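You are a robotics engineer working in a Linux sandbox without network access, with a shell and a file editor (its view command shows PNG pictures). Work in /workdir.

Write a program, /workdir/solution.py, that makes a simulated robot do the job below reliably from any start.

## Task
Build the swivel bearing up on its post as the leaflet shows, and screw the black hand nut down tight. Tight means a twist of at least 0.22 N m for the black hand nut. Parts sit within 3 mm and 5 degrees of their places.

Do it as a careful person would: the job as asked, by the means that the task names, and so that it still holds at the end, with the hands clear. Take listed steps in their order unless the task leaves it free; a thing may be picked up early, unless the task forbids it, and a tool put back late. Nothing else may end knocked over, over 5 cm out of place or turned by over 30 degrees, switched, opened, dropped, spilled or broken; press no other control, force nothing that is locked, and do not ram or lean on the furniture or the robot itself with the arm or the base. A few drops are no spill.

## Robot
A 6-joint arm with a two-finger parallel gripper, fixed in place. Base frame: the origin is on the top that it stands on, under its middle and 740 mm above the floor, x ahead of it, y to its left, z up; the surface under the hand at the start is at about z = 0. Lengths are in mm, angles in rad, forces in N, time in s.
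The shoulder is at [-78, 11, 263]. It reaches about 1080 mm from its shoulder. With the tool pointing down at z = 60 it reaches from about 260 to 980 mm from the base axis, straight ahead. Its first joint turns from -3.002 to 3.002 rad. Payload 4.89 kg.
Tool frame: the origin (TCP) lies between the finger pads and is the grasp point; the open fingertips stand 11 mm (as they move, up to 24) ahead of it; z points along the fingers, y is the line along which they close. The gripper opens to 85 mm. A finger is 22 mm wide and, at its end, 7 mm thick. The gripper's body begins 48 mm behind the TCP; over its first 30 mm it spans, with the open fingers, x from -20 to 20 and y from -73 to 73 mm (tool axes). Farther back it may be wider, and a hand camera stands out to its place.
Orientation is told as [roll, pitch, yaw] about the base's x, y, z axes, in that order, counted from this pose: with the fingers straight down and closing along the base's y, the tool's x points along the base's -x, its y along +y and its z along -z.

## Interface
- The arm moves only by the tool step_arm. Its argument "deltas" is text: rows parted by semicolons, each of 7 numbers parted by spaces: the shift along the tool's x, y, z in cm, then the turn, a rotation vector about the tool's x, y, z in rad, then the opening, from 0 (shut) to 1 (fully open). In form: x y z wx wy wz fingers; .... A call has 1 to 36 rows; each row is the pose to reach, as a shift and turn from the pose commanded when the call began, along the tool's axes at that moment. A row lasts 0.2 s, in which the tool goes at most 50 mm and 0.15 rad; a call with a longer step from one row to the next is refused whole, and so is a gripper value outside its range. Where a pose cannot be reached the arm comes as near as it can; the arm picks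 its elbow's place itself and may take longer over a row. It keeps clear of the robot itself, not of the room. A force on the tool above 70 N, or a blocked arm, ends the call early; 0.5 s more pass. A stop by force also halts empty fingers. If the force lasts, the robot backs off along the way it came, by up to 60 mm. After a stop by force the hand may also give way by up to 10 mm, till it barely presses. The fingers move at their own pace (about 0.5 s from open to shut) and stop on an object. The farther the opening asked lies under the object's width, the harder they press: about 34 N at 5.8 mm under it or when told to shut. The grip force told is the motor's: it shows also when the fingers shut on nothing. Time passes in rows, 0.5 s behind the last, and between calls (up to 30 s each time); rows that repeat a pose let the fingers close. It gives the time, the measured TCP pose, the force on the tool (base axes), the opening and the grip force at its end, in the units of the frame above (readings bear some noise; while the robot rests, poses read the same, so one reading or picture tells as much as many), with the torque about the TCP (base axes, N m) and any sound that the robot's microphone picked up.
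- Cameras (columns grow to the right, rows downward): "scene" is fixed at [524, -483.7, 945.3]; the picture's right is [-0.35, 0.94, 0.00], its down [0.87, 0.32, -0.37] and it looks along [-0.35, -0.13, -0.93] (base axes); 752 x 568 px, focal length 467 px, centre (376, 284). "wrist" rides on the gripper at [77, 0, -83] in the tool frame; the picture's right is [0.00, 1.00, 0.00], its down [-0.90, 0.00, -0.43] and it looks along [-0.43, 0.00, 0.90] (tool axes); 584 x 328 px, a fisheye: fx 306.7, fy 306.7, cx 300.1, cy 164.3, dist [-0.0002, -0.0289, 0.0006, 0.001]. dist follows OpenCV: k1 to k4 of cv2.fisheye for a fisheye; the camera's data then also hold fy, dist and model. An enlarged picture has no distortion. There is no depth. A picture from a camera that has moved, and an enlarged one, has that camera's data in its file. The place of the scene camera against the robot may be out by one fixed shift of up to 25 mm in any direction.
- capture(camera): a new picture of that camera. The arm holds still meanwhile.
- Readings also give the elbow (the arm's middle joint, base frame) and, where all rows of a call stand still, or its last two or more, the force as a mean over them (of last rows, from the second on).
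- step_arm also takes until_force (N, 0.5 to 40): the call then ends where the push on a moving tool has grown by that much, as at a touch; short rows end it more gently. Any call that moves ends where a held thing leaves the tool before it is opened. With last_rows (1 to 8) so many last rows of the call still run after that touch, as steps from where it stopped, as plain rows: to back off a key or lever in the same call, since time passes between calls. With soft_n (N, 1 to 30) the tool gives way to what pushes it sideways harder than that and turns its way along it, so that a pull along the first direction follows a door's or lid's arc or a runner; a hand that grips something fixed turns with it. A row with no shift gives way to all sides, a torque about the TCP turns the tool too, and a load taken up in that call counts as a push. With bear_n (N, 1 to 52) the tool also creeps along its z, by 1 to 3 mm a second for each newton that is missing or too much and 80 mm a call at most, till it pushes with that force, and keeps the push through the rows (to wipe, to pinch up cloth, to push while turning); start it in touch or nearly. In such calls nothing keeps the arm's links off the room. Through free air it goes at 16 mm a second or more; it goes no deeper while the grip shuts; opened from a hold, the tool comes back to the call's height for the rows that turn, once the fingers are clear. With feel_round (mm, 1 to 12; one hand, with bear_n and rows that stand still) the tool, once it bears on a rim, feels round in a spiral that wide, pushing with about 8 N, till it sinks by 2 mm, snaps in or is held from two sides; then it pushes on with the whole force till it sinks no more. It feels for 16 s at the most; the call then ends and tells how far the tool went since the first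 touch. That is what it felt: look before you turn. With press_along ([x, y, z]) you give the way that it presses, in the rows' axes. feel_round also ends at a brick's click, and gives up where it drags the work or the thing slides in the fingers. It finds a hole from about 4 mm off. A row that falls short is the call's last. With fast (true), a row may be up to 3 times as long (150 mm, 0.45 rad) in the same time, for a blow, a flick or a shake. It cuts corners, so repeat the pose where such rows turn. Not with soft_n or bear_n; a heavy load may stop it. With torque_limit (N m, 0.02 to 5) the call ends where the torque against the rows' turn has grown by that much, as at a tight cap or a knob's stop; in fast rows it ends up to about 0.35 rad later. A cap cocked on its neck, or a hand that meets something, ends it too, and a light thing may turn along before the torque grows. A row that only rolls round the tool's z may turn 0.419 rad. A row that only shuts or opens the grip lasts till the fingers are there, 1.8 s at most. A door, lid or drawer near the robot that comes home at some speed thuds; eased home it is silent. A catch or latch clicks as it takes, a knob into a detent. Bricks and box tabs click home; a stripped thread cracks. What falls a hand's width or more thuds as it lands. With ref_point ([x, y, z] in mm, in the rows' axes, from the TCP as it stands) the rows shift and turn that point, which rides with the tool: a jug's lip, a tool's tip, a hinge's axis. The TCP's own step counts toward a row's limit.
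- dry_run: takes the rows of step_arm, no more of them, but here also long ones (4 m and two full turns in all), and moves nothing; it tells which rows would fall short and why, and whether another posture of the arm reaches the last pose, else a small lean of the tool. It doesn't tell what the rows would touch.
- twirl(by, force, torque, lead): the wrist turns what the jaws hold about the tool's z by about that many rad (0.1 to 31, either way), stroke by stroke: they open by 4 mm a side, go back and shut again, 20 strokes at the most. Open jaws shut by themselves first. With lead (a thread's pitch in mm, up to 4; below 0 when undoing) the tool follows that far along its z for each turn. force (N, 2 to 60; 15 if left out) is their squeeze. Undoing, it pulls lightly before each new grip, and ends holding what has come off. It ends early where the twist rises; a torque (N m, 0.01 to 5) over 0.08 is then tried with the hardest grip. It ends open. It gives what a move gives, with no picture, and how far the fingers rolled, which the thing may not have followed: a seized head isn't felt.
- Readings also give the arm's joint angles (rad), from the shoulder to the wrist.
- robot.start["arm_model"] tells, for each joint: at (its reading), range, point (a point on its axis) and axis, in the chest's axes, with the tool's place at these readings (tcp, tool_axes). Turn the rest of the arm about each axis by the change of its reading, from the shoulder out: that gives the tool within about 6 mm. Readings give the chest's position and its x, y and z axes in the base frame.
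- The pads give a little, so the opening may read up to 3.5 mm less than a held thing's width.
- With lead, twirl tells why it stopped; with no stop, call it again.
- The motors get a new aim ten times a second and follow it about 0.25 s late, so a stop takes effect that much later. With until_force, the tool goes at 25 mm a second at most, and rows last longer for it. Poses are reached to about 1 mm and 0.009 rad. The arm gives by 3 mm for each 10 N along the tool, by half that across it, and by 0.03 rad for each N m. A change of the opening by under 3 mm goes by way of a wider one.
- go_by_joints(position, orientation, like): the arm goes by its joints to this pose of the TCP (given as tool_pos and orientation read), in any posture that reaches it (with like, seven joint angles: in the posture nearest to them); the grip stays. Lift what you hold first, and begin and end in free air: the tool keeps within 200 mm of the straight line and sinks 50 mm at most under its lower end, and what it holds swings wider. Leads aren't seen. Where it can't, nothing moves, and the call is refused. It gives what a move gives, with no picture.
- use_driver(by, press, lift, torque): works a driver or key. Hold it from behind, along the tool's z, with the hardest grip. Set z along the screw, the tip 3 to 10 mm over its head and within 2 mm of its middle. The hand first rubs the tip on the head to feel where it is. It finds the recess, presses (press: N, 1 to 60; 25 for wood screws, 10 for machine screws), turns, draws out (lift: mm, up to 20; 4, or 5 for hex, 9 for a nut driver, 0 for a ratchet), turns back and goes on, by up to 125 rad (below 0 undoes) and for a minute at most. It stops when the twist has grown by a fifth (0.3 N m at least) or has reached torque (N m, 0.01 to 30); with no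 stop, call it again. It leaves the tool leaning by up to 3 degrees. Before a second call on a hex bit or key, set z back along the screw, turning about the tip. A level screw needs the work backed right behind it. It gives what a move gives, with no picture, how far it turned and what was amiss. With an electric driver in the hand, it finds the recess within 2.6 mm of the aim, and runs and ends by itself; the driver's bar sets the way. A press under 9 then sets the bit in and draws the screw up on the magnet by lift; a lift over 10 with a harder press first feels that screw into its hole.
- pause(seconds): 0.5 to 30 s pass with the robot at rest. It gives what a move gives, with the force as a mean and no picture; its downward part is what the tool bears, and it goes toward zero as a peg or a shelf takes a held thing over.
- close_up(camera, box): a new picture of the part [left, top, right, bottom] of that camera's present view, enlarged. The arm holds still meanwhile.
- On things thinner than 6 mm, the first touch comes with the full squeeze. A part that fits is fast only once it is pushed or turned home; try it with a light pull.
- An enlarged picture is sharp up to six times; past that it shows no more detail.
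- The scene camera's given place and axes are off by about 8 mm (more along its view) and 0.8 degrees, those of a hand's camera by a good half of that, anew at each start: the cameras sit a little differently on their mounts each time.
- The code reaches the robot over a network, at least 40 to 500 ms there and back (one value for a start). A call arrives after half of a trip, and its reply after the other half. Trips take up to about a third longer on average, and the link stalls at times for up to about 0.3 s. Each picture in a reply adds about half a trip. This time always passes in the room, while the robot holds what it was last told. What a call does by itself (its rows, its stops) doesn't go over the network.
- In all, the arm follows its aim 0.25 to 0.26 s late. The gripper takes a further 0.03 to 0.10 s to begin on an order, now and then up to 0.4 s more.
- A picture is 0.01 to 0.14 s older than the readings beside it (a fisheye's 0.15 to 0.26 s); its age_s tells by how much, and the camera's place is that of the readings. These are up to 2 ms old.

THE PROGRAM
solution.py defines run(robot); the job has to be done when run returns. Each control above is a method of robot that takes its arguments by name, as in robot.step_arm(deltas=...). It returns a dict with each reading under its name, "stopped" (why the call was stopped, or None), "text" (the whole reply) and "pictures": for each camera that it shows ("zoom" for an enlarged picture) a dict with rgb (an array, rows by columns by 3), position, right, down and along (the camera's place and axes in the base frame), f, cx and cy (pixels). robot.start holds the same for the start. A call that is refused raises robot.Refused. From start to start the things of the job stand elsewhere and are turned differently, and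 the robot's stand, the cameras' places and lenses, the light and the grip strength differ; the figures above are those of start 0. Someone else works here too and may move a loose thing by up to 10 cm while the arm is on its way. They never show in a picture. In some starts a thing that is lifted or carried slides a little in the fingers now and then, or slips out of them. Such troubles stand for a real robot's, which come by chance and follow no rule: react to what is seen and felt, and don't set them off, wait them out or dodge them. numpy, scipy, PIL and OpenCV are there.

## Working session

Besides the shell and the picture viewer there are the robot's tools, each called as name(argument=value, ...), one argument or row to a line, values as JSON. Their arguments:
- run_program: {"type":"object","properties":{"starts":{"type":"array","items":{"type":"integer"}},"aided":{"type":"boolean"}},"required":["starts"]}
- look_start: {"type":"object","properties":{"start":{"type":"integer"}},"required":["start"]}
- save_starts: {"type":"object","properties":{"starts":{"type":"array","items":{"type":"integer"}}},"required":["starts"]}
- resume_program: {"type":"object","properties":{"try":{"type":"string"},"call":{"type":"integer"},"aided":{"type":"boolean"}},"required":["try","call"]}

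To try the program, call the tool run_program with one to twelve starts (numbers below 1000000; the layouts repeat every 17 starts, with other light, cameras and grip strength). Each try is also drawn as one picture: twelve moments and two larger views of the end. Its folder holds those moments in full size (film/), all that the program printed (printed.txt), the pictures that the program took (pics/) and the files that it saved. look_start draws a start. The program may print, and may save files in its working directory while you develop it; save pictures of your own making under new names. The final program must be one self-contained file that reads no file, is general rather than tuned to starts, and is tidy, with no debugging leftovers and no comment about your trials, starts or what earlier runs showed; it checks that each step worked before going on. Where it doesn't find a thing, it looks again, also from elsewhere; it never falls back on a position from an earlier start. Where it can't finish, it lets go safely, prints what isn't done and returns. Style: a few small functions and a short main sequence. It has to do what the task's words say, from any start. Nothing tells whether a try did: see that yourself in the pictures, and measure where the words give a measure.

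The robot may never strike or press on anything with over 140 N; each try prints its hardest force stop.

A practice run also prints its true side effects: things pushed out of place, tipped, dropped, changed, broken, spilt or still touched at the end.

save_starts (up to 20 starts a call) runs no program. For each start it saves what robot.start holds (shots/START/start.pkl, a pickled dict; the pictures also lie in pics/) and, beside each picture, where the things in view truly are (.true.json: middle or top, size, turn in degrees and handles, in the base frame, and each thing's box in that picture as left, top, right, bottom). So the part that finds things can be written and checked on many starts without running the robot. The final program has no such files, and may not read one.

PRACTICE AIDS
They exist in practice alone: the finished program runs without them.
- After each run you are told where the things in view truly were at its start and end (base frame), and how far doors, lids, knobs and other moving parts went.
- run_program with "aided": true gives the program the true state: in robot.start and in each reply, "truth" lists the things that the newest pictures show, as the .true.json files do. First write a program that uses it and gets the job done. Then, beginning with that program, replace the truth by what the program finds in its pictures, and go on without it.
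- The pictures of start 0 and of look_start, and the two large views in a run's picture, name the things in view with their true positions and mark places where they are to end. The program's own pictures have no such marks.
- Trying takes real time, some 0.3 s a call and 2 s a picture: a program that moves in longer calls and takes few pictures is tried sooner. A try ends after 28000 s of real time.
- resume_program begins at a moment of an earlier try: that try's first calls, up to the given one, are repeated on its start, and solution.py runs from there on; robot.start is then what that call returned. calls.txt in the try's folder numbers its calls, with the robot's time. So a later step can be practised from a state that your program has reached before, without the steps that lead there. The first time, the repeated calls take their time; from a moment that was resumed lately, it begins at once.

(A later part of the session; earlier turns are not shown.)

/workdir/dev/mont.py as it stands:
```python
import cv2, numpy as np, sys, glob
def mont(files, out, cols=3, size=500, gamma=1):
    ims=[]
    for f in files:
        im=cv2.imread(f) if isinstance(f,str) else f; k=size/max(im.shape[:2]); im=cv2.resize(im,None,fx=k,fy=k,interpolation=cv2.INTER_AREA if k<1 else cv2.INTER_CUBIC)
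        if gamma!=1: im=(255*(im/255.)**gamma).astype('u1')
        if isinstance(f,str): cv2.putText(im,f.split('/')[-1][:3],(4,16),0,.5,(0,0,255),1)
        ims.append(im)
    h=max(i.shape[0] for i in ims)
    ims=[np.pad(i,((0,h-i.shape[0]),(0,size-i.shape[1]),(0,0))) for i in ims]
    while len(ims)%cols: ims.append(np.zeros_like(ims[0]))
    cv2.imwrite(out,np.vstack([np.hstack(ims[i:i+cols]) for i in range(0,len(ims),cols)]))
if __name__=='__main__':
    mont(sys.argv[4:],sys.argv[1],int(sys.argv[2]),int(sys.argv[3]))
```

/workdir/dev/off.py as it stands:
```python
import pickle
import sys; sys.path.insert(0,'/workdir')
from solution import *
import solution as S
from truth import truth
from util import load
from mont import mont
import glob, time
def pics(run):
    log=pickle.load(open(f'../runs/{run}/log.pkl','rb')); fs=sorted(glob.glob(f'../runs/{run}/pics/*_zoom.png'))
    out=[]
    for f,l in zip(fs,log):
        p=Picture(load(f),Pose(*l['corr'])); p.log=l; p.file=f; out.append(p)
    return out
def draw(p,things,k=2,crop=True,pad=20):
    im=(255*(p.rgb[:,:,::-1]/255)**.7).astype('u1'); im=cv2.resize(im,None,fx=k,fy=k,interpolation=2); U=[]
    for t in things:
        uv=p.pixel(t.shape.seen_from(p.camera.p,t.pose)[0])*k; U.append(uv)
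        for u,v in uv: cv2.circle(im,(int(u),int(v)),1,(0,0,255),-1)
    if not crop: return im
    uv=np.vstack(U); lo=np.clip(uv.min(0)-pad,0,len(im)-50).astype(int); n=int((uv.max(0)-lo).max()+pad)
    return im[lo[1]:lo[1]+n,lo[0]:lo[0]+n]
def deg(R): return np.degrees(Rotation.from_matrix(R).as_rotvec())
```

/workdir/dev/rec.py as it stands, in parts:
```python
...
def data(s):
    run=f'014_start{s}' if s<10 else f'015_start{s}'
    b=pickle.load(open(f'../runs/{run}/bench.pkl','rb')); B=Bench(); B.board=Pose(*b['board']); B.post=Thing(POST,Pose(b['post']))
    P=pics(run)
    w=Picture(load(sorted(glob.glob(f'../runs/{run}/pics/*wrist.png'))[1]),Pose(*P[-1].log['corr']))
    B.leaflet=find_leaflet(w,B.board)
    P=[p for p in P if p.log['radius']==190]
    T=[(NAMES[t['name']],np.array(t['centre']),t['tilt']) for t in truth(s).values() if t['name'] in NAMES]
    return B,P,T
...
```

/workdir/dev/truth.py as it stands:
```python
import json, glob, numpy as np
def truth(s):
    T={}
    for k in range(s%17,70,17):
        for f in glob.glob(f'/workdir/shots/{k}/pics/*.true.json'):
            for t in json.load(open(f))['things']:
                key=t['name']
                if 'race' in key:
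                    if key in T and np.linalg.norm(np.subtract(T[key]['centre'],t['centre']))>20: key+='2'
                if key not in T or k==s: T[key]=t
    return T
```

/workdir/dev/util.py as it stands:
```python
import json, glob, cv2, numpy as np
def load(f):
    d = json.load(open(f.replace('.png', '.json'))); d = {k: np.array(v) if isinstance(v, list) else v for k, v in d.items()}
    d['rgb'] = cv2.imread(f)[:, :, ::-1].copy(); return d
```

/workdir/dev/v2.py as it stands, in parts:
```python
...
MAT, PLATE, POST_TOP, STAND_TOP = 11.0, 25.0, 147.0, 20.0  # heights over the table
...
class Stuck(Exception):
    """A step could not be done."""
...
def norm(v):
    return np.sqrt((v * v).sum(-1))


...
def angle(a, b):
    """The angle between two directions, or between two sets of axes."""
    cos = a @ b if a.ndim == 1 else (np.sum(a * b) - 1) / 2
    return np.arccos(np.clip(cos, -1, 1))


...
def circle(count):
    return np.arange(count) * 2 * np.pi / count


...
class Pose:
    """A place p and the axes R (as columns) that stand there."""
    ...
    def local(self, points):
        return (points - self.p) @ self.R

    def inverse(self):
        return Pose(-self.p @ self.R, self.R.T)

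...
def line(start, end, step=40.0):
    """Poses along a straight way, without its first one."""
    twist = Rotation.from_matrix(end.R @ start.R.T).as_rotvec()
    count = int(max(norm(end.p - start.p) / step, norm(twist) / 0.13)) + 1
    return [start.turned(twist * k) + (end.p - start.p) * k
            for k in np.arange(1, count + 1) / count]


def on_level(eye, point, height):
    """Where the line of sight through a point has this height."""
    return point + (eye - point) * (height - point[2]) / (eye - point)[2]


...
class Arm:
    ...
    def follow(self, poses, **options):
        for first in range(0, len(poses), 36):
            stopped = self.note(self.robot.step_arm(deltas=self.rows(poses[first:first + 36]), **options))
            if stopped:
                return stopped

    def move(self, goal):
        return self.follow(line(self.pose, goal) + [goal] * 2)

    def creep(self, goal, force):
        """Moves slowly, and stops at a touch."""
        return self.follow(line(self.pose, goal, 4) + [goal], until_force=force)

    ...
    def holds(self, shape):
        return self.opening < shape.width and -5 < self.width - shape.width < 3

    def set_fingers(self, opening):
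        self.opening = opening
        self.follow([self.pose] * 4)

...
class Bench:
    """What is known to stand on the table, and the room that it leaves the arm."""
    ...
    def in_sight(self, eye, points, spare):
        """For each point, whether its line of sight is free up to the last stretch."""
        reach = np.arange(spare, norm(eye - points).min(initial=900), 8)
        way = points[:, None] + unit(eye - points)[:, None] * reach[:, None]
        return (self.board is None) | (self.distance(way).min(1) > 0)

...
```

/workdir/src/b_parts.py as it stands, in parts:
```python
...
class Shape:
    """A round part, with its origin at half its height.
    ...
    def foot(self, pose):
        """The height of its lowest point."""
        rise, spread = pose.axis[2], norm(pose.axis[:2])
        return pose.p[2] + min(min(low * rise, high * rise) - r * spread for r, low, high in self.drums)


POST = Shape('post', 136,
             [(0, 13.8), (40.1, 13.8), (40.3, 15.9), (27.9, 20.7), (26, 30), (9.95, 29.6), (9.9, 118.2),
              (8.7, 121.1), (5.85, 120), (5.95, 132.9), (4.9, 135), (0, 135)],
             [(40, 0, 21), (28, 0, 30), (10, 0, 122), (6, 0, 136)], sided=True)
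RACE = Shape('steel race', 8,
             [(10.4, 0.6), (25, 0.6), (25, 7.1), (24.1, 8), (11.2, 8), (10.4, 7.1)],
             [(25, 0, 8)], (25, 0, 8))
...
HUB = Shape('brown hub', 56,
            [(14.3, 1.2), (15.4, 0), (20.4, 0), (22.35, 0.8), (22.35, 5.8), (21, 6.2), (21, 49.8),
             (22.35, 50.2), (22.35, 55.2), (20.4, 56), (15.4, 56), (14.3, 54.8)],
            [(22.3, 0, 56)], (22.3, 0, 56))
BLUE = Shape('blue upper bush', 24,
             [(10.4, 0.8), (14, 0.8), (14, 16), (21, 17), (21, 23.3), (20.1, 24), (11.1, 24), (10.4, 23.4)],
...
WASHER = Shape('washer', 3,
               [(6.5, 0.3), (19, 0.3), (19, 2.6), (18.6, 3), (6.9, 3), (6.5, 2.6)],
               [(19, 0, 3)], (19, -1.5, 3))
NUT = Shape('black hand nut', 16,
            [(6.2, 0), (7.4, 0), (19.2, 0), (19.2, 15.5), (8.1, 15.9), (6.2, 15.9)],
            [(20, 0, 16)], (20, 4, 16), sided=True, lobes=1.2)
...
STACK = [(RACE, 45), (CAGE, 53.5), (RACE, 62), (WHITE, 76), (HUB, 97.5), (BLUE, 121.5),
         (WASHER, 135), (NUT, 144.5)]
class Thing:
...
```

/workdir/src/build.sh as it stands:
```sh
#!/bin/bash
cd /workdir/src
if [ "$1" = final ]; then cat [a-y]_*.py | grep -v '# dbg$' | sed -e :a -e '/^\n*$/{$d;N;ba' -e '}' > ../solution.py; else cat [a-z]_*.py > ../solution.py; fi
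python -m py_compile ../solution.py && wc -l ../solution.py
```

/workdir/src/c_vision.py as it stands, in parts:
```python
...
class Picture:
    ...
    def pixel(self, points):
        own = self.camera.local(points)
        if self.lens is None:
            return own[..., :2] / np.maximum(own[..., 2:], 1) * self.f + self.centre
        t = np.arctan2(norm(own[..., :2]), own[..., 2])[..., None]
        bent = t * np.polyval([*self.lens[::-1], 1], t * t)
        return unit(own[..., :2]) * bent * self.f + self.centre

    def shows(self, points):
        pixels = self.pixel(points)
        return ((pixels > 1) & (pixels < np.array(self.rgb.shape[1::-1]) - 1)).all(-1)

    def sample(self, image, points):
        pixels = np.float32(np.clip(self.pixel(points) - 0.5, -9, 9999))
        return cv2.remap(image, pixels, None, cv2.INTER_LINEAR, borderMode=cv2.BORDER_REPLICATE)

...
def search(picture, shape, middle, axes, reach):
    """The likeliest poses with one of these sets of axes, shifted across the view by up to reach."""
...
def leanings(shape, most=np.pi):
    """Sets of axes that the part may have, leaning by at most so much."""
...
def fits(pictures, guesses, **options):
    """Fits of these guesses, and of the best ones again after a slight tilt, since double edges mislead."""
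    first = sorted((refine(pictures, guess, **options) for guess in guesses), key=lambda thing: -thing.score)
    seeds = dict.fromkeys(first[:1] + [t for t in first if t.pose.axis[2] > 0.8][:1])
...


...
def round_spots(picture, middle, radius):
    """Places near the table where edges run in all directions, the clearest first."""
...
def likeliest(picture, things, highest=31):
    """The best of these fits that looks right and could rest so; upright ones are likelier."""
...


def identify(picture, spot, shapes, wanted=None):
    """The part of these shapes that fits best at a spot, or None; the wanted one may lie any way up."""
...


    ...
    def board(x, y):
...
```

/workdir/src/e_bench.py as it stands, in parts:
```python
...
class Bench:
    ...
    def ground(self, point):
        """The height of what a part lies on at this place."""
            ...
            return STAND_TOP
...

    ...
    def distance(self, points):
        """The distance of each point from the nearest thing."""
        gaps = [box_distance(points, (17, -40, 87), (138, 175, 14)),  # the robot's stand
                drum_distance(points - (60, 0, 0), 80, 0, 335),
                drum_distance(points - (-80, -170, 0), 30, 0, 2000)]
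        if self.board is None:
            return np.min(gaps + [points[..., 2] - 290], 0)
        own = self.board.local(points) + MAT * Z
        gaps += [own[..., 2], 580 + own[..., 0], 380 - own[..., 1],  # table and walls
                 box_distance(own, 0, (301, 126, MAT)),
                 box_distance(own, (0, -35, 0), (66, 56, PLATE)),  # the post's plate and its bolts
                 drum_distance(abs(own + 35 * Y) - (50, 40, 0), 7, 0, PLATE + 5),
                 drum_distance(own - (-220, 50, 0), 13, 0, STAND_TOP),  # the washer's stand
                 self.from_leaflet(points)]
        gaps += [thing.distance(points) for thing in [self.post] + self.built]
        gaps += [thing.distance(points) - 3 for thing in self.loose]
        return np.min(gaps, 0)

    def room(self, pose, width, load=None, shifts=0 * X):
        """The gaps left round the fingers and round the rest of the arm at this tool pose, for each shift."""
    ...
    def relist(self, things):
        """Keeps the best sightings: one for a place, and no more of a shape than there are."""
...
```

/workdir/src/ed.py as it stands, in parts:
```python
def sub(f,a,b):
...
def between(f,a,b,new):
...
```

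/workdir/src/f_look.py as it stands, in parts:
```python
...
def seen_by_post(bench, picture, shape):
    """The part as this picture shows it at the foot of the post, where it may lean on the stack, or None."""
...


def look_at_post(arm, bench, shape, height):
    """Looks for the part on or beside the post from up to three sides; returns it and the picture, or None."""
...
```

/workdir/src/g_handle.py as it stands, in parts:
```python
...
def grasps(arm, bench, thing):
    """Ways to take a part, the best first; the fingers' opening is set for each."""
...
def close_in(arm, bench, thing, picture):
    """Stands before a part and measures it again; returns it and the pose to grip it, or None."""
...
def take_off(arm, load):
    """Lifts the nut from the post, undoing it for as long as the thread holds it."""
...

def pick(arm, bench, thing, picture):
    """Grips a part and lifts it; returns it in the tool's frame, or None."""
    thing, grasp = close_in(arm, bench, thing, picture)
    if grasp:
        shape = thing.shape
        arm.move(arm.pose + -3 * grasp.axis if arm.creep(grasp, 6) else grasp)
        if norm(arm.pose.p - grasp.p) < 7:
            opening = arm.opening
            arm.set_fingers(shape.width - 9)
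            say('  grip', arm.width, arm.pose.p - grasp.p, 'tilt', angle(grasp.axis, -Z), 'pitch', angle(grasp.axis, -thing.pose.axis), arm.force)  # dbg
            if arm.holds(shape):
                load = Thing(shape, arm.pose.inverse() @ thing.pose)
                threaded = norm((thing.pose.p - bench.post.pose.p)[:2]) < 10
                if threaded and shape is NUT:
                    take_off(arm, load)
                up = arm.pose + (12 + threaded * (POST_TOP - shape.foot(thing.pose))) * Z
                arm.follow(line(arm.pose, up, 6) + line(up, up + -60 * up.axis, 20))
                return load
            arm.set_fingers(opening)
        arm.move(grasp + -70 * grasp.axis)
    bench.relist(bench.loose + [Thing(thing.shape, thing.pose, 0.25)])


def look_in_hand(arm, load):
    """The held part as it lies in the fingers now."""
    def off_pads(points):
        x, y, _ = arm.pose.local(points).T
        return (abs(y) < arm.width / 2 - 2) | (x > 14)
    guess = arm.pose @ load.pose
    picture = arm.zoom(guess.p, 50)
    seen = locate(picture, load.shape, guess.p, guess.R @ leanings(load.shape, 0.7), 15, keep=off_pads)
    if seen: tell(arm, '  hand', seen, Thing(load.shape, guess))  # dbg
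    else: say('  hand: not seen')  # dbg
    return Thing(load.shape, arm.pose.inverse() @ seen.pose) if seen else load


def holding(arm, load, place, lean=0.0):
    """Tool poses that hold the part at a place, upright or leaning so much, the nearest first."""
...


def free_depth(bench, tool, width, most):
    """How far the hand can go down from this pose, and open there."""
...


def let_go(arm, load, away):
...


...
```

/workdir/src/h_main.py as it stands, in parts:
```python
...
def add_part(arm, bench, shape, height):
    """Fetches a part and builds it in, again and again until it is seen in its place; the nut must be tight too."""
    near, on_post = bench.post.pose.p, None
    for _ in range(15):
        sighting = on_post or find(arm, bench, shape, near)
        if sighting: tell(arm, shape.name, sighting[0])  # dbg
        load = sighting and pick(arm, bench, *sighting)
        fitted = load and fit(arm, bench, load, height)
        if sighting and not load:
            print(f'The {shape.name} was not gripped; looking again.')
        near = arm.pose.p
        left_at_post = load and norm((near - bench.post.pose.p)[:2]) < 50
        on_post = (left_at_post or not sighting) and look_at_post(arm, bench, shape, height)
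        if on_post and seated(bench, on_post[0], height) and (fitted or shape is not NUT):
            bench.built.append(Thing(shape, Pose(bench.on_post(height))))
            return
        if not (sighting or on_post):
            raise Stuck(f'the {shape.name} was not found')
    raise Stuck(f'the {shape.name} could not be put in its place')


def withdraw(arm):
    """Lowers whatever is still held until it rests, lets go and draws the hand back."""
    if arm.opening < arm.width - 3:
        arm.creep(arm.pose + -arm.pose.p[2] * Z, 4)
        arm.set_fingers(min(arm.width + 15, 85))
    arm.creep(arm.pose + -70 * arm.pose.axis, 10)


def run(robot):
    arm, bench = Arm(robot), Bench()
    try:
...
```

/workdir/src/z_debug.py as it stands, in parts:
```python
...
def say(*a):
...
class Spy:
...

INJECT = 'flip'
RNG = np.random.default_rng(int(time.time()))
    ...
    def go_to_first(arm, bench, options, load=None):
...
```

```bash
cd /workdir/dev; cat > bypost.py <<'E'
from off import *
def bench(run):
    b=pickle.load(open(f'../runs/{run}/bench.pkl','rb')); B=Bench(); B.board=Pose(*b['board']); B.leaflet=Pose(*b['leaflet']); B.post=Thing(POST,Pose(b['post'])); return B
B=bench('038_start1025'); P=pics('038_start1025')
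for k in (25,26,27,57,58,59):
    t0=time.time(); t=seen_by_post(B,P[k-1],RACE); print(k,t and ('%.2f'%t.score,t.pose.p.round()),'%.0fs'%(time.time()-t0),flush=True)
# phantoms: pictures of the post with nothing beside it
B=bench('038_start1027'); P=[p for p in pics('038_start1027') if p.log['radius']==85]
_b=S.best; S.best=lambda things,least=0.25:_b(things,0.25)
for i,p in enumerate(P[:8]):
    out=[]
    for s,_ in STACK[i:i+2]:
        t=seen_by_post(B,p,s); out.append('%s %s'%(s.name,t and '%.2f'%t.score))
    print(i,out,flush=True)
E
timeout 570 python3 bypost.py
```

```text
25 ('0.78', array([ 400., -223.,   46.])) 2s
26 None 2s
27 ('0.76', array([ 399., -224.,   47.])) 2s
57 ('0.73', array([ 399., -224.,   47.])) 2s
58 ('0.75', array([ 400., -223.,   46.])) 2s
59 ('0.79', array([ 399., -223.,   46.])) 2s
0 ['steel race None', 'brass ball cage None']
1 ['brass ball cage None', 'steel race None']
2 ['steel race None', 'white lower bush None']
3 ['white lower bush 0.26', 'brown hub None']
4 ['brown hub 0.27', 'blue upper bush None']
5 ['blue upper bush 0.26', 'washer None']
6 ['washer None', 'black hand nut None']
7 ['black hand nut None']
```

run_program(
  starts=[1029,1025],
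  aided=true,
)

```text
start 1029: the program ran to its end; ended at 646 s after 244 calls; force stops 0; side effects: none; picture: runs/039_start1029/film.png
truly, at the start (base frame, mm): steel bearing race middle [697.0, -103.0, 15.0], turned 129.0 degrees; brass ball cage middle [386.0, -220.0, 16.0], turned 91.0 degrees; steel bearing race middle [582.0, -13.0, 13.0], turned -87.0 degrees; white lower bush middle [426.0, -12.0, 18.0], turned 103.0 degrees; brown swivel hub middle [713.0, -183.0, 39.0], turned -53.0 degrees; blue upper bush middle [251.0, -143.0, 23.0], turned -68.0 degrees; wide top washer middle [640.0, -195.0, 22.0], turned 0.0 degrees; black hand nut middle [483.0, -212.0, 19.0], turned 3.0 degrees
truly, at the end (base frame, mm): steel bearing race middle [420.0, -110.0, 45.0], turned 112.0 degrees; brass ball cage middle [420.0, -110.0, 54.0], turned 107.0 degrees; steel bearing race middle [420.0, -110.0, 62.0], turned -117.0 degrees; white lower bush middle [420.0, -110.0, 76.0], turned 70.0 degrees; brown swivel hub middle [1006.0, -186.0, 22.0], turned 175.0 degrees; blue upper bush middle [251.0, -143.0, 23.0], turned -68.0 degrees; wide top washer middle [640.0, -195.0, 22.0], turned 0.0 degrees; black hand nut middle [483.0, -212.0, 19.0], turned 3.0 degrees; swivel post middle [420.0, -110.0, 79.0], turned -180.0 degrees; swivel job board middle [420.0, -145.0, 13.0], turned 180.0 degrees; swivel leaflet middle [348.0, -406.0, 133.0], turned -179.0 degrees
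The brown hub slipped from the fingers.
Stopped: the brown hub was not found. Not done: brown hub, blue upper bush, washer, black hand nut
cpu 266 calls 244 pics 62 t 645.5

start 1025: the program ran to its end; ended at 1047 s after 392 calls; force stops 0; side effects: none; picture: runs/039_start1025/film.png
truly, at the start (base frame, mm): steel bearing race middle [665.0, -172.0, 15.0], turned -75.0 degrees; brass ball cage middle [205.0, -162.0, 16.0], turned 86.0 degrees; steel bearing race middle [494.0, -233.0, 15.0], turned -31.0 degrees; white lower bush middle [185.0, -89.0, 10.0], turned -169.0 degrees; brown swivel hub middle [376.0, -93.0, 33.0], turned -152.0 degrees; blue upper bush middle [93.0, -332.0, 23.0], turned -118.0 degrees; wide top washer middle [590.0, -295.0, 22.0], turned 0.0 degrees; black hand nut middle [384.0, -375.0, 17.0], turned -112.0 degrees; swivel post middle [370.0, -210.0, 79.0], turned -180.0 degrees; swivel job board middle [370.0, -245.0, 13.0], turned -180.0 degrees; swivel leaflet middle [445.0, -524.0, 133.0], turned -179.0 degrees
truly, at the end (base frame, mm): steel bearing race middle [370.0, -210.0, 62.0], turned -108.0 degrees; brass ball cage middle [369.0, -210.0, 53.0], turned 107.0 degrees; steel bearing race middle [370.0, -210.0, 45.0], turned -36.0 degrees; white lower bush middle [370.0, -210.0, 76.0], turned -154.0 degrees; brown swivel hub middle [369.0, -211.0, 98.0], turned 178.0 degrees; blue upper bush middle [370.0, -210.0, 122.0], turned -54.0 degrees; wide top washer middle [527.0, -172.0, 12.0], turned 11.0 degrees; black hand nut middle [370.0, -210.0, 142.0], turned 104.0 degrees; swivel post middle [370.0, -210.0, 79.0], turned 180.0 degrees; swivel job board middle [370.0, -245.0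, 13.0], turned 180.0 degrees; swivel leaflet middle [445.0, -524.0, 133.0], turned -179.0 degrees
The black hand nut slipped from the fingers.
Setting the black hand nut down for a better grip.
Setting the black hand nut down for a better grip.
Setting the black hand nut down for a better grip.
Setting the black hand nut down for a better grip.
Setting the black hand nut down for a better grip.
Setting the black hand nut down for a better grip.
The nut stopped at a twist of 0.60 N m.
The bearing is built and the nut is tight.
cpu 255 calls 392 pics 65 t 1046.3
```

```bash
cd /workdir; echo == 1025; sed -n '/black hand nut/,$p' runs/039_start1025/notes.txt | grep -v " dry \|as much as was\| ring \|hand nut" | sed 's/ vs .*//; s/\] \[.*//' | cut -c1-120; echo == 1029;  sed -n '/brown hub/,$p' runs/039_start1029/notes.txt | grep -v " dry " | cut -c1-150; cd dev; cat > t.py <<'E'
from off import *
P=pics('039_start1025')
for k,p in enumerate(P,1):
    w=[t['centre'] for t in p.log['truth'] or [] if 'washer' in t['name']]
    if k>47: print(k,w,end='; ')
P=pics('039_start1029'); g=np.array([1006.,-186,22]); print()
for k,p in enumerate(P,1):
    if p.shows(g) and k>25:
        t=likeliest(p,fits([p],search(p,HUB,g,leanings(HUB),24)))
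        print(k,p.log['point'].round(),p.log['radius'],p.pixel(g).round(),t and '%.2f'%t.score, 'spot',np.min(norm(p.pixel(round_spots(p,p.log['point'],p.log['radius']))-p.pixel(g)),initial=999).round())
print([p.log['point'][:2].round().tolist() for p in P[30:]])
E
python3 t.py
```

```text
== 1025
41   near 0.65 [382.9 -375.4 18.0] lean 145 err [-1.1 -0.4 1.0] true lean 34
42   near 0.68 [383.0 -375.9 16.4] lean 147 err [-1.0 -0.9 -0.6] true lean 34
42   grip 40.10 [0.6 0.6 1.5] tilt 0.43 pitch 2.16 [0.9 0.5 1.1]
42   stop stopped in row 6: the held thing left the tool; the commanded pose is  [398.9 -348.5 100.8
45   near 0.68 [391.0 -379.0 14.4] lean 154 err [-1.0 0.0 -1.6] true lean 27
45   grip 39.80 [-0.36 -0.56 -0.40] tilt 0.07 pitch 2.75 [0.10 -0.90 0.40]
45   set down [584.7 -311.1 30.0]
47   near 0.58 [568.3 -312.0 30.4] lean 90 err [-0.67 -0.01 -0.60] true lean 90
48   near 0.62 [568.4 -312.2 30.4] lean 90 err [-0.61 -0.23 -0.59] true lean 90
48   grip 39.70 [0.43 -0.06 -0.76] tilt 0.79 pitch 0.79 [-0.80 0.40 0.70]
49   hand 0.75 [367.2 -212.6 175.0] lean 1 err [-0.8 -0.6 -2.0] true lean 179
49   set down [532.2 -163.3 35.0]
51   near 0.65 [527.6 -175.8 19.0] lean 1 err [-1.4 -0.8 0.0] true lean 180
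51   grip 39.20 [0.1 0.3 1.1] tilt 0.00 pitch 0.01 [0.20 0.10 0.70]
52   hand 0.60 [368.0 -209.3 174.7] lean 1 err [-1.0 -1.3 -1.3] true lean 179
52   nut felt [0.39 -0.95 -0.96
52   take off [369.1 -210.1 163.7] 38.70
52   set down [528.1 -173.8 39.2]
54   near 0.63 [524.8 -174.2 19.0] lean 179 err [-2.2 -1.2 -3.0] true lean 180
55   near 0.63 [526.6 -172.6 19.0] lean 180 err [-0.4 0.4 -3.0] true lean 180
55   grip 40.00 [-0.20 -0.49 -0.16] tilt 0.98 pitch 2.16 [0.6 0.5 -1.4]
55   set down [525.7 -258.9 43.6]
57   near 0.56 [530.1 -247.0 30.3] lean 90 err [-0.91 0.04 -0.69] true lean 90
57   grip 39.50 [0.57 -0.20 0.84] tilt 0.79 pitch 0.79 [-0.7 0.7 2.3]
58   hand 0.84 [370.5 -210.8 176.2] lean 0 err [-0.51 -0.84 0.15] true lean 0
58   set down [537.7 -165.3 32.7]
60   near 0.74 [528.1 -175.5 19.0] lean 0 err [0.1 -0.5 -3.0] true lean 0
60   grip 40.00 [0.95 0.30 -0.76] tilt 0.00 pitch 0.01 [-0.6 0.0 -1.3]
61   hand 0.73 [368.9 -210.1 179.3] lean 1 err [-1.1 -1.1 -0.7] true lean 1
61   set down [530.7 -173.7 34.3]
63   near 0.75 [526.9 -173.6 19.0] lean 0 err [-1.1 0.4 -3.0] true lean 0
63   grip 38.90 [0.1 0.2 -1.1] tilt 0.00 pitch 0.00 [0.30 0.80 -0.20]
64   hand 0.73 [370.1 -214.7 180.1] lean 1 err [-0.92 0.26 -0.88] true lean 0
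64   stop stopped in row 5: it sank and bears again, or is held from two sides;  [370.0 -208.9 167.7
64   nut felt [0.3 0.2 7.9
64    rolled 20.00 7 None [0.03 -0.02 -0.01]
64   twirl 0.00 3.05 [0.90 0.00 -0.40]
64    rolled 16.75 6 None [0.00 -0.03 -0.01]
64   twirl 0.00 -1.57 [-0.80 0.80 -0.80]
64    rolled 4.97 4 the twist at the wrist rose to the torque asked for [0.00 -0.02 -0.01]
64   stop the twist at the wrist rose to the torque asked for [369.6 -210.4 157.7
64   twirl 0.60 -2.04 [0.5 0.0 -1.1]
65   on post 0.78 [-0.6 0.0 -3.6] 0.36
== 1029
28 brown hub 0.57 [712.4 -183.1 39.0] lean 0 err [-0.55 -0.11 0.00] true lean 0
29   near 0.64 [713.7 -183.1 39.0] lean 1 err [0.70 -0.08 0.00] true lean 0 vs 0.64 [0.31 0.08 -0.75] 0.0
29   grip 43.50 [-0.00 -0.42 -0.22] tilt 0.00 pitch 0.02 [-0.80 -0.30 -0.70]
29   stop stopped in row 7: the held thing left the tool; the commanded pose is  [711.8 -184.1 132.9] [-0.30 -0.50 0.30] 35.70
33   not there brown hub [1006.8 -184.3 24.2] 0.46
35   not there brown hub [1001.6 -192.1 33.0] 0.12
38   not there brown hub [980.7 -199.2 51.3] 0.11
51   not there brown hub [1004.9 -187.5 24.2] 0.14
60   on post None
61   on post None
62   on post None
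48 [[369.0, -210.0, 136.0]]; 49 [[369.0, -210.0, 136.0]]; 50 [[369.0, -210.0, 136.0]]; 51 [[369.0, -210.0, 136.0]]; 52 [[369.0, -210.0, 136.0]]; 53 [[528.0, -172.0, 13.0]]; 54 [[528.0, -172.0, 13.0]]; 55 [[528.0, -172.0, 13.0]]; 56 [[527.0, -172.0, 13.0]]; 57 [[527.0, -172.0, 13.0]]; 58 [[527.0, -172.0, 13.0]]; 59 [[527.0, -172.0, 13.0]]; 60 [[527.0, -172.0, 13.0]]; 61 [[527.0, -172.0, 12.0]]; 62 [[527.0, -172.0, 13.0]]; 63 [[527.0, -172.0, 13.0]]; 64 [[527.0, -172.0, 12.0]]; 65 [[527.0, -172.0, 12.0]]; 
28 [ 713. -184.   15.] 115 [286. 582.] None spot 190.0
32 [ 871. -147.   15.] 190 [466. 265.] 0.47 spot 32.0
33 [1007. -184.   15.] 115 [292. 319.] 0.44 spot 62.0
34 [1007. -184.   15.] 190 [291. 307.] 0.37 spot 38.0
35 [1002. -192.   15.] 115 [276. 310.] 0.40 spot 64.0
37 [ 870. -397.   15.] 190 [531. 448.] 0.32 spot 27.0
38 [ 981. -199.   15.] 115 [318. 347.] 0.26 spot 46.0
50 [ 871. -147.   15.] 190 [136. 347.] 0.33 spot 33.0
51 [1005. -187.   15.] 115 [298. 317.] 0.46 spot 65.0
52 [702.  14.  15.] 190 [420. 576.] None spot 90.0
[[701.0, -216.0], [871.0, -147.0], [1007.0, -184.0], [1007.0, -184.0], [1002.0, -192.0], [702.0, 14.0], [870.0, -397.0], [981.0, -199.0], [421.0, -205.0], [873.0, 123.0], [422.0, 25.0], [573.0, 154.0], [273.0, 155.0], [151.0, -204.0], [172.0, 16.0], [-29.0, -143.0], [-30.0, -393.0], [-27.0, 127.0], [701.0, -216.0], [871.0, -147.0], [1005.0, -187.0], [702.0, 14.0], [870.0, -397.0], [421.0, -205.0], [873.0, 123.0], [422.0, 25.0], [573.0, 154.0], [273.0, 155.0], [151.0, -204.0], [422.0, -110.0], [422.0, -110.0], [422.0, -110.0]]
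```

```bash
cd /workdir/dev; cat > t.py <<'E'
from off import *
P=pics('039_start1029'); g=np.array([1006.,-186,22]); ims=[]
b=pickle.load(open('../runs/039_start1029/bench.pkl','rb')); B=Bench(); B.board=Pose(*b['board']); B.leaflet=Pose(*b['leaflet']); B.post=Thing(POST,Pose(b['post']))
for k in (32,33,51):
    p=P[k-1]; im=np.ascontiguousarray(p.rgb[:,:,::-1].astype('u1'))
    sp=round_spots(p,p.log['point'],p.log['radius'])
    for u,v in p.pixel(sp): cv2.circle(im,(int(u),int(v)),4,(0,0,255),-1)
    print(k,[(t and (t.shape.name,'%.2f'%t.score,t.pose.p.round())) for t in (identify(p,s,[HUB],HUB) for s in sp)], B.in_sight(p.camera.p,sp,20))
    ims.append(cv2.resize(im,(500,500)))
cv2.imwrite('/tmp/m.png',np.hstack(ims)); print(B.board.local(g))
E
python3 t.py
```

```text
32 [None, ('brown hub', '0.46', array([1007., -184.,   24.])), None, None, None, None, None, None] [ True  True False  True  True  True  True  True]
33 [('brown hub', '0.46', array([1007., -186.,   23.])), ('brown hub', '0.38', array([1000., -186.,   35.])), None, None, None] [False False False  True False]
51 [('brown hub', '0.25', array([1001., -180.,   33.])), ('brown hub', '0.37', array([1000., -186.,   36.])), None, None, None] [False False False  True False]
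[-584.66857007   38.38159078   11.00448098]
```

View /tmp/m.png

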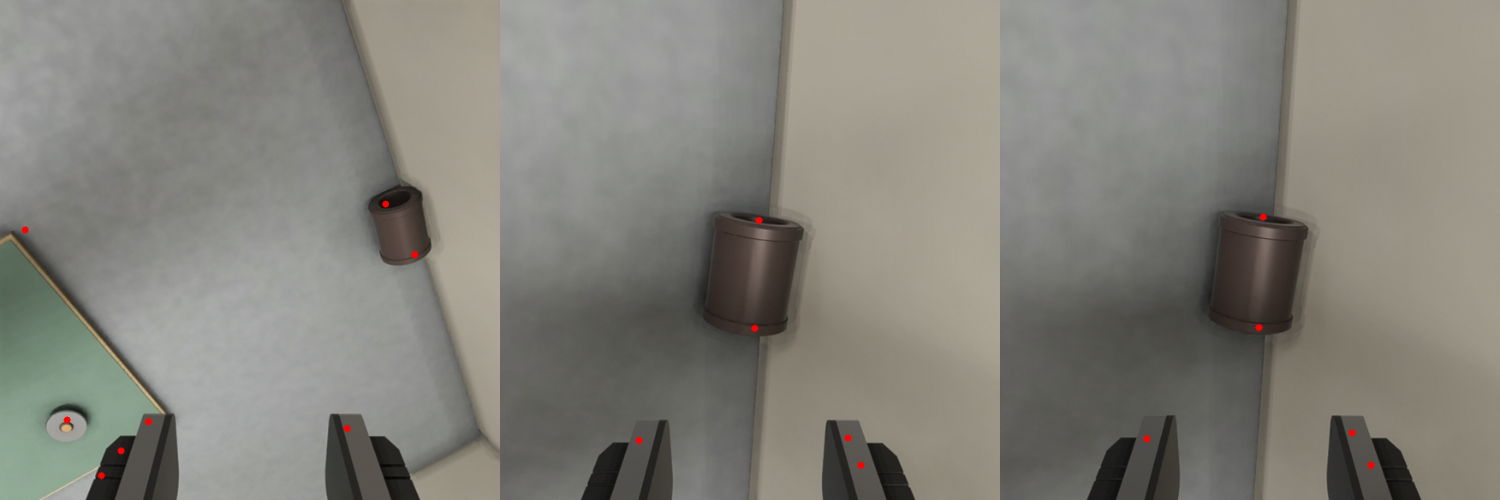

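```bash
cd /workdir/dev; cat > t.py <<'E'
from off import *
ims=[]
for run in ['015_start%d'%s for s in (10,11,12,13,14,16)]+['014_start%d'%s for s in (0,1,2,4,6,8)]:
    b=pickle.load(open(f'../runs/{run}/bench.pkl','rb')); B=Pose(*b['board'])
    log=pickle.load(open(f'../runs/{run}/log.pkl','rb'))
    p=Picture(load(sorted(glob.glob(f'../runs/{run}/pics/*wrist.png'))[1]),Pose(*log[-1]['corr']))
    xs,ys=np.meshgrid(np.arange(-800,800,4.),np.arange(-600,560,4.))
    pts=B(np.stack([xs,ys,0*xs-MAT],-1)); im=(p.sample(p.rgb,pts)*p.shows(pts)[...,None])[:,:,::-1].astype('u1').copy()
    for x in (-580,-607): im[::6,int((x+800)/4)]=(0,0,255)
    im[int((380+600)/4),::6]=(0,0,255)
    cv2.putText(im,'%s %s'%(run[9:],B.p[:2].round()),(3,12),0,.45,(0,255,255)); ims.append(im)
cv2.imwrite('/tmp/m.png',np.vstack([np.hstack(ims[i:i+4]) for i in (0,4,8)]))
E
python3 t.py
```

```text
(no output)
```

View /tmp/m.png

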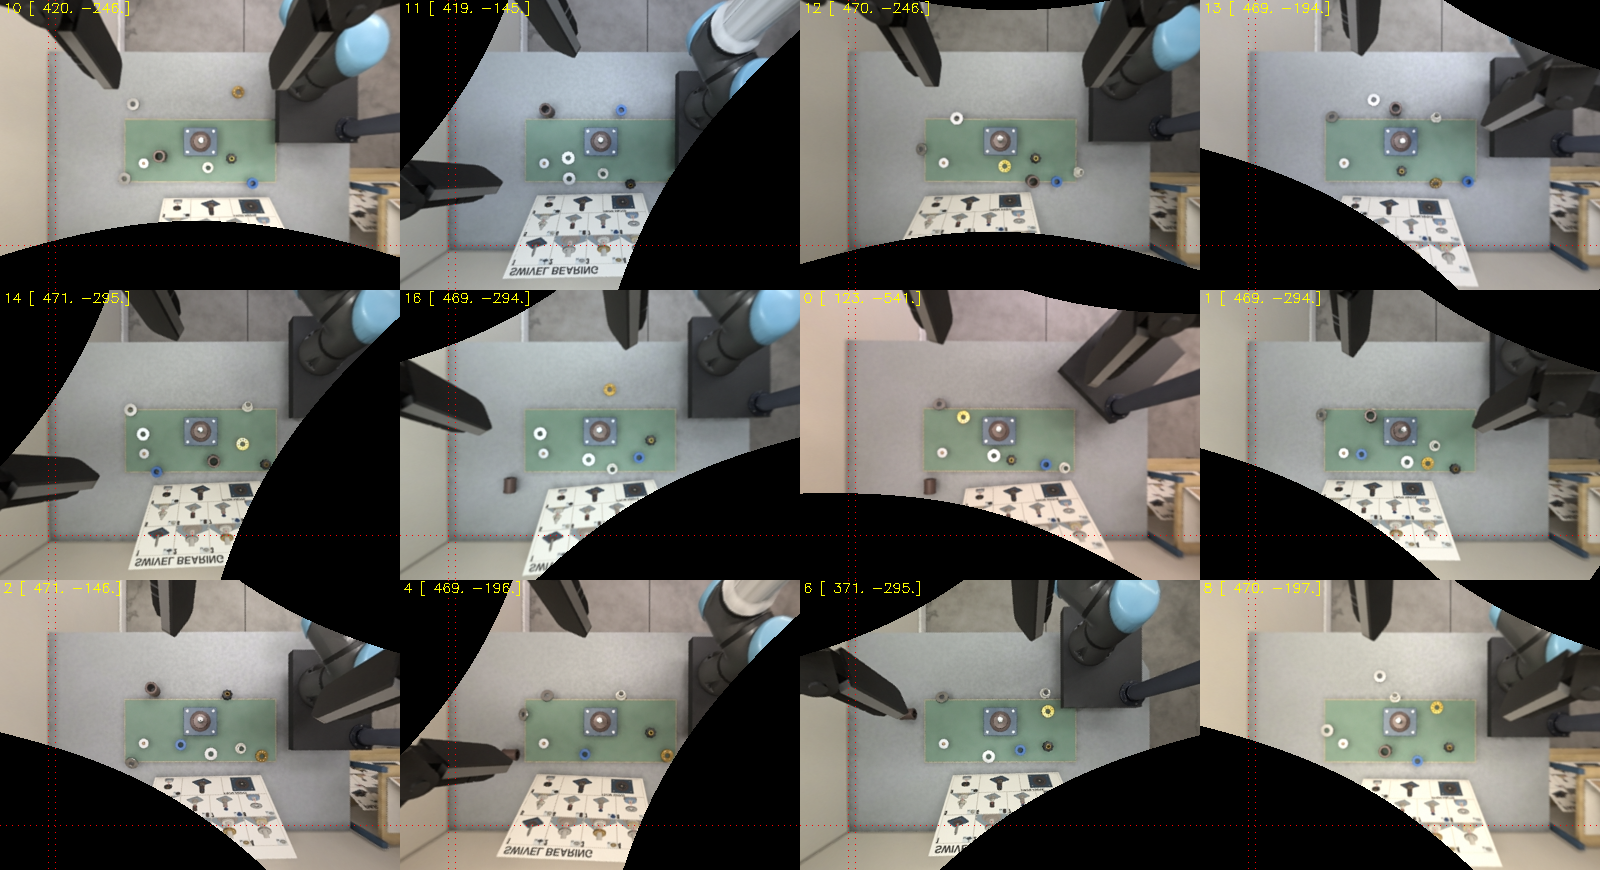

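```bash
cd /workdir/src; python3 - <<'E'
from ed import *
sub('e_bench.py','580 + own[..., 0], 380 - own[..., 1]','602 + own[..., 0], 395 - own[..., 1]')
sub('b_parts.py','''BLUE = Shape(''','''LYING_HUB = Shape('brown hub', 44.6,  # as the fingers meet it when they take it by its ends
                  [(0, 0), (28, 0), (28, 44.6), (0, 44.6)], [(28, 0, 44.6)], (28, 22, 40), sided=True)
BLUE = Shape(''')
between('g_handle.py','def pick(','def look_in_hand(','''def take(arm, thing, grasp, bench):
    """Goes on to this grasp, grips the part and lifts it; returns it in the tool's frame, or None."""
    shape, opening = thing.shape, arm.opening
    arm.move(arm.pose + -3 * grasp.axis if arm.creep(grasp, 6) else grasp)
    if norm(arm.pose.p - grasp.p) < 7:
        arm.set_fingers(shape.width - 9)
        say('  grip', arm.width, arm.pose.p - grasp.p, 'tilt', angle(grasp.axis, -Z), 'pitch', angle(grasp.axis, -thing.pose.axis), arm.force)  # dbg
        if arm.holds(shape):
            load = Thing(shape, arm.pose.inverse() @ thing.pose)
            threaded = norm((thing.pose.p - bench.post.pose.p)[:2]) < 10
            if threaded and shape is NUT:
                take_off(arm, load)
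            up = arm.pose + (12 + threaded * (POST_TOP - shape.foot(thing.pose))) * Z
            arm.follow(line(arm.pose, up, 6) + line(up, up + -60 * up.axis, 20))
            return load
        arm.set_fingers(opening)
    arm.move(grasp + -70 * grasp.axis)


def pull_out(arm, bench, hub, eye):
    """Takes a hub that has rolled against something by its ends, and lays it where there is room."""
    lying = Thing(LYING_HUB, Pose(on_level(eye, hub.pose.p, bench.ground(hub.pose.p) + LYING_HUB.half)))
    by_ends = (poses for poses in grasps(arm, bench, lying) if abs(poses[1].R[:, 1] @ hub.pose.axis) > 0.985)
    poses = go_to_first(arm, bench, by_ends)
    say('  pull out', lying.pose.p, bool(poses))  # dbg
    load = poses and take(arm, bench, lying, poses[1])
    if load:
        set_down(arm, bench, load)
    return bool(load)


def pick(arm, bench, thing, picture):
    """Measures, grips and lifts a part; returns it in the tool's frame, or None."""
    thing, grasp = close_in(arm, bench, thing, picture)
    if grasp:
        load = take(arm, bench, thing, grasp)
        if load:
            return load
    elif thing.shape is HUB and abs(thing.pose.axis[2]) < 0.17 and pull_out(arm, bench, thing, picture.camera.p):
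        return None
    bench.relist(bench.loose + [Thing(thing.shape, thing.pose, 0.25)])


''')
sub('g_handle.py','def take(arm, thing, grasp, bench):','def take(arm, bench, thing, grasp):')
sub('h_main.py','''            raise Stuck(f'the {shape.name} was not found')
    raise Stuck(f'the {shape.name} could not be put in its place')
''','''            raise Stuck(f'the {shape.name} was not found')
        if shape is NUT and load and not on_post:
            check_washer(arm, bench)
    raise Stuck(f'the {shape.name} could not be put in its place')


def check_washer(arm, bench):
    """Puts the washer back if it has come off with the nut."""
    washer = bench.built.pop()
    if look_at_post(arm, bench, WASHER, washer.pose.p[2]):
        bench.built.append(washer)
    else:
        add_part(arm, bench, WASHER, washer.pose.p[2])
''')
sub('z_debug.py',"INJECT = 'flip'","INJECT = 'wall'")
open('z_debug.py','a').write('''

if INJECT == 'wall':
    STACK.insert(0, STACK.pop(4))
    _pick, _set = pick, set_down
    def pick(arm, bench, thing, picture):
        if TRUE.get('tried'):
            load = _pick(arm, bench, thing, picture)
            if load: raise Stuck('test over: gripped')
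            return
        TRUE['tried'] = 1
        global set_down
        def set_down(arm, bench, load):
            def options():
                for _ in range(30):
                    place = bench.board([-575, RNG.uniform(-200, 200), 22.3 - MAT])
                    for tool in holding(arm, load, place + 70 * Z):
                        if abs(tool.R[:, 1] @ bench.board.R[:, 1]) > 0.99 and free_depth(bench, tool, 56, 70) > 66: yield [tool, tool + -70 * Z]
            poses = go_to_first(arm, bench, options(), load); say('  WALL', poses and poses[1].p)
            if poses:
                arm.creep(poses[1] + -3 * Z, 4); arm.creep(arm.pose + Z - 15 * bench.board.R[:, 0], 4); let_go(arm, load, 5 * Z - 70 * arm.pose.axis)
            else: _set(arm, bench, load)
        _st = globals()['stances']
        globals()['stances'] = lambda arm, t: [s for s in _st(arm, t) if 0.5 < s[2] < 0.8]
        pull_out(arm, bench, thing, picture.camera.p)
        globals()['stances'] = _st
        set_down = _set
''')
E
./build.sh
```

```text
1413 ../solution.py
```

run_program(
  starts=[16,6,0],
  aided=true,
)

```text
start 16: the program ran to its end; ended at 475 s after 152 calls; force stops 0; side effects: none; picture: runs/040_start16/film.png
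truly, at the start (base frame, mm): steel bearing race middle [704.0, -268.0, 15.0], turned -137.0 degrees; brass ball cage middle [432.0, -93.0, 5.0], turned -97.0 degrees; steel bearing race middle [515.0, -370.0, 15.0], turned 83.0 degrees; white lower bush middle [423.0, -407.0, 21.0], turned -1.0 degrees; brown swivel hub middle [820.0, -468.0, 22.0], turned -177.0 degrees; blue upper bush middle [321.0, -361.0, 23.0], turned -111.0 degrees; wide top washer middle [690.0, -345.0, 22.0], turned 0.0 degrees; black hand nut middle [273.0, -295.0, 19.0], turned 106.0 degrees; swivel post middle [470.0, -260.0, 79.0], turned -180.0 degrees; swivel job board middle [470.0, -295.0, 13.0], turned -180.0 degrees; swivel leaflet middle [458.0, -565.0, 133.0], turned 175.0 degrees
truly, at the end (base frame, mm): steel bearing race middle [704.0, -268.0, 15.0], turned -137.0 degrees; brass ball cage middle [432.0, -93.0, 5.0], turned -97.0 degrees; steel bearing race middle [515.0, -370.0, 15.0], turned 83.0 degrees; white lower bush middle [423.0, -407.0, 21.0], turned -1.0 degrees; brown swivel hub middle [1057.0, -400.0, 21.0], turned 0.0 degrees; blue upper bush middle [321.0, -361.0, 23.0], turned -111.0 degrees; wide top washer middle [694.0, -345.0, 24.0], turned 5.0 degrees; black hand nut middle [273.0, -295.0, 19.0], turned 106.0 degrees; swivel leaflet middle [458.0, -565.0, 133.0], turned 175.0 degrees; swivel post middle [470.0, -260.0, 79.0], turned -180.0 degrees; swivel job board middle [470.0, -295.0, 13.0], turned -180.0 degrees
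The brown hub was not gripped; looking again.
Stopped: the brown hub was not found. Not done: brown hub, steel race, brass ball cage, steel race, white lower bush, blue upper bush, washer, black hand nut
cpu 247 calls 152 pics 45 t 474.8

start 6: the program ran to its end; ended at 207 s after 70 calls; force stops 0; side effects: none; picture: runs/040_start6/film.png
truly, at the start (base frame, mm): steel bearing race middle [416.0, -396.0, 15.0], turned -66.0 degrees; brass ball cage middle [184.0, -220.0, 16.0], turned -129.0 degrees; steel bearing race middle [599.0, -162.0, 12.0], turned 153.0 degrees; white lower bush middle [191.0, -146.0, 10.0], turned 173.0 degrees; brown swivel hub middle [731.0, -229.0, 21.0], turned -90.0 degrees; blue upper bush middle [294.0, -370.0, 23.0], turned -89.0 degrees; wide top washer middle [590.0, -345.0, 22.0], turned 0.0 degrees; black hand nut middle [185.0, -357.0, 19.0], turned 87.0 degrees; swivel leaflet middle [347.0, -561.0, 133.0], turned 179.0 degrees; swivel job board middle [370.0, -295.0, 13.0], turned 180.0 degrees; swivel post middle [370.0, -260.0, 79.0], turned 180.0 degrees
truly, at the end (base frame, mm): steel bearing race middle [416.0, -396.0, 15.0], turned -66.0 degrees; steel bearing race middle [599.0, -162.0, 12.0], turned 153.0 degrees; white lower bush middle [191.0, -146.0, 10.0], turned 173.0 degrees; brown swivel hub middle [573.0, -273.0, 33.0], turned -104.0 degrees; blue upper bush middle [294.0, -370.0, 23.0], turned -89.0 degrees; wide top washer middle [590.0, -345.0, 22.0], turned 0.0 degrees; swivel post middle [370.0, -260.0, 79.0], turned 180.0 degrees; swivel job board middle [370.0, -295.0, 13.0], turned 180.0 degrees; swivel leaflet middle [347.0, -561.0, 133.0], turned 179.0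 degrees
The brown hub was not gripped; looking again.
Stopped: test over: gripped. Not done: brown hub, steel race, brass ball cage, steel race, white lower bush, blue upper bush, washer, black hand nut
cpu 81 calls 70 pics 15 t 206.7

start 0: the program ran to its end; ended at 372 s after 115 calls; force stops 0; side effects: none; picture: runs/040_start0/film.png
truly, at the start (base frame, mm): steel bearing race middle [95.0, -598.0, 15.0], turned 144.0 degrees; brass ball cage middle [285.0, -576.0, 16.0], turned 73.0 degrees; steel bearing race middle [389.0, -608.0, 11.0], turned 161.0 degrees; brown swivel hub middle [186.0, -857.0, 22.0], turned 135.0 degrees; blue upper bush middle [-70.0, -480.0, 23.0], turned -63.0 degrees; wide top washer middle [244.0, -732.0, 22.0], turned -45.0 degrees; black hand nut middle [35.0, -562.0, 19.0], turned 118.0 degrees; swivel leaflet middle [-128.0, -673.0, 133.0], turned 130.0 degrees; swivel post middle [149.0, -516.0, 79.0], turned 135.0 degrees
truly, at the end (base frame, mm): steel bearing race middle [95.0, -598.0, 15.0], turned 144.0 degrees; brass ball cage middle [285.0, -576.0, 16.0], turned 73.0 degrees; steel bearing race middle [389.0, -608.0, 11.0], turned 161.0 degrees; white lower bush middle [-136.0, -436.0, 21.0], turned 5.0 degrees; brown swivel hub middle [497.0, -993.0, 22.0], turned -44.0 degrees; blue upper bush middle [-70.0, -480.0, 23.0], turned -63.0 degrees; wide top washer middle [252.0, -739.0, 23.0], turned -38.0 degrees; black hand nut middle [35.0, -562.0, 19.0], turned 118.0 degrees
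The brown hub was not gripped; looking again.
The brown hub was not gripped; looking again.
The brown hub was not gripped; looking again.
The brown hub was not gripped; looking again.
The brown hub was not gripped; looking again.
The brown hub was not gripped; looking again.
The brown hub was not gripped; looking again.
The brown hub was not gripped; looking again.
The brown hub was not gripped; looking again.
The brown hub was not gripped; looking again.
The brown hub was not gripped; looking again.
The brown hub was not gripped; looking again.
The brown hub was not gripped; looking again.
The brown hub was not gripped; looking again.
The brown hub was not gripped; looking again.
Stopped: the brown hub could not be put in its place. Not done: brown hub, steel race, brass ball cage, steel race, white lower bush, blue upper bush, washer, black hand nut
cpu 156 calls 115 pics 31 t 371.7
```

```bash
cd /workdir; for s in 16 6 0; do echo == $s; grep -v " dry \|as much as was" runs/040_start$s/notes.txt | sed 's/ vs .*//; s/\] \[.*//' | cut -c1-130 | head -16; grep -c " dry " runs/040_start$s/notes.txt; done; cd dev; python3 -c "
from off import *
P=pics('040_start16'); print([(k,p.log['point'][:2].round().tolist()) for k,p in enumerate(P,1) if k>11 and p.shows(np.array([1057.,-400,21]))])
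print([(t['centre'],t['tilt']) for t in P[-1].log['truth'] if 'washer' in t['name']])
mont(['../runs/040_start16/film/'+f for f in sorted(__import__('os').listdir('../runs/040_start16/film'))[2:8]]+[p.file for p in P[11:17]],'/tmp/m.png',4,400)"
```

```text
== 16
5 POST 0.69 [469.0 -258.9 79.0
12 brown hub 0.42 [818.5 -467.2 23.3] lean 92 err [-1.5 0.8 1.3] true lean 90
12   pull out [819.0 -466.9 22.3] True
12   grip 55.90 [-0.14 -0.81 -0.01] tilt 0.59 pitch 0.59 [-0.1 -0.7 1.3]
12   WALL None
12   set down [703.4 -363.9 50.8]
18   not there brown hub [1038.4 -382.6 47.1] 0.23
43   on post None
44   on post None
45   on post None
0
== 6
5 POST 0.70 [371.0 -260.5 79.0
12 brown hub 0.52 [733.2 -230.3 23.6] lean 94 err [2.2 -1.3 2.6] true lean 90
12   pull out [733.2 -229.6 22.3] True
12   grip 56.10 [-0.02 0.61 0.39] tilt 0.59 pitch 0.59 [0.4 -0.3 1.7]
12   WALL None
12   set down [612.9 -288.2 51.2]
14 brown hub 0.52 [611.4 -290.6 33.5] lean 88 err [0.40 -0.60 0.46] true lean 90
15   near 0.56 [612.0 -290.4 32.4] lean 90 err [1.0 -0.4 -0.6] true lean 90
15   grip 43.60 [-0.05 0.14 -0.15] tilt 0.81 pitch 0.79 [-0.10 -0.50 0.10]
0
== 0
5 POST 0.70 [148.4 -516.3 79.0
12 brown hub 0.63 [185.6 -856.9 21.3] lean 91 err [-0.40 0.11 -0.72] true lean 90
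12   pull out [185.9 -856.4 22.3] True
12   grip 55.90 [-1.1 -0.1 -0.0] tilt 0.59 pitch 0.59 [0.4 0.3 1.7]
12   WALL None
12   set down [237.2 -757.8 50.8]
18 brown hub 0.50 [497.6 -992.8 21.4] lean 89 err [0.58 0.21 -0.56] true lean 90
18   no grasp
18   pull out [497.8 -992.4 22.3] False
19 brown hub 0.37 [489.5 -990.4 33.8] lean 93 err [-7.5 2.6 11.8] true lean 90
19   no grasp
19   pull out [495.4 -993.8 22.3] False
20 brown hub 0.41 [490.0 -988.9 26.2] lean 88 err [-7.0 4.1 4.2] true lean 90
20   no grasp
20   pull out [495.8 -992.4 22.3] False
21 brown hub 0.37 [495.1 -983.5 39.1] lean 90 err [-1.9 9.5 17.1] true lean 90
0
[(17, [919.0, -292.0]), (18, [1038.0, -383.0]), (19, [1038.0, -383.0]), (21, [920.0, -542.0]), (33, [919.0, -292.0]), (35, [920.0, -542.0])]
[([694.0, -345.0, 24.0], 19)]
```

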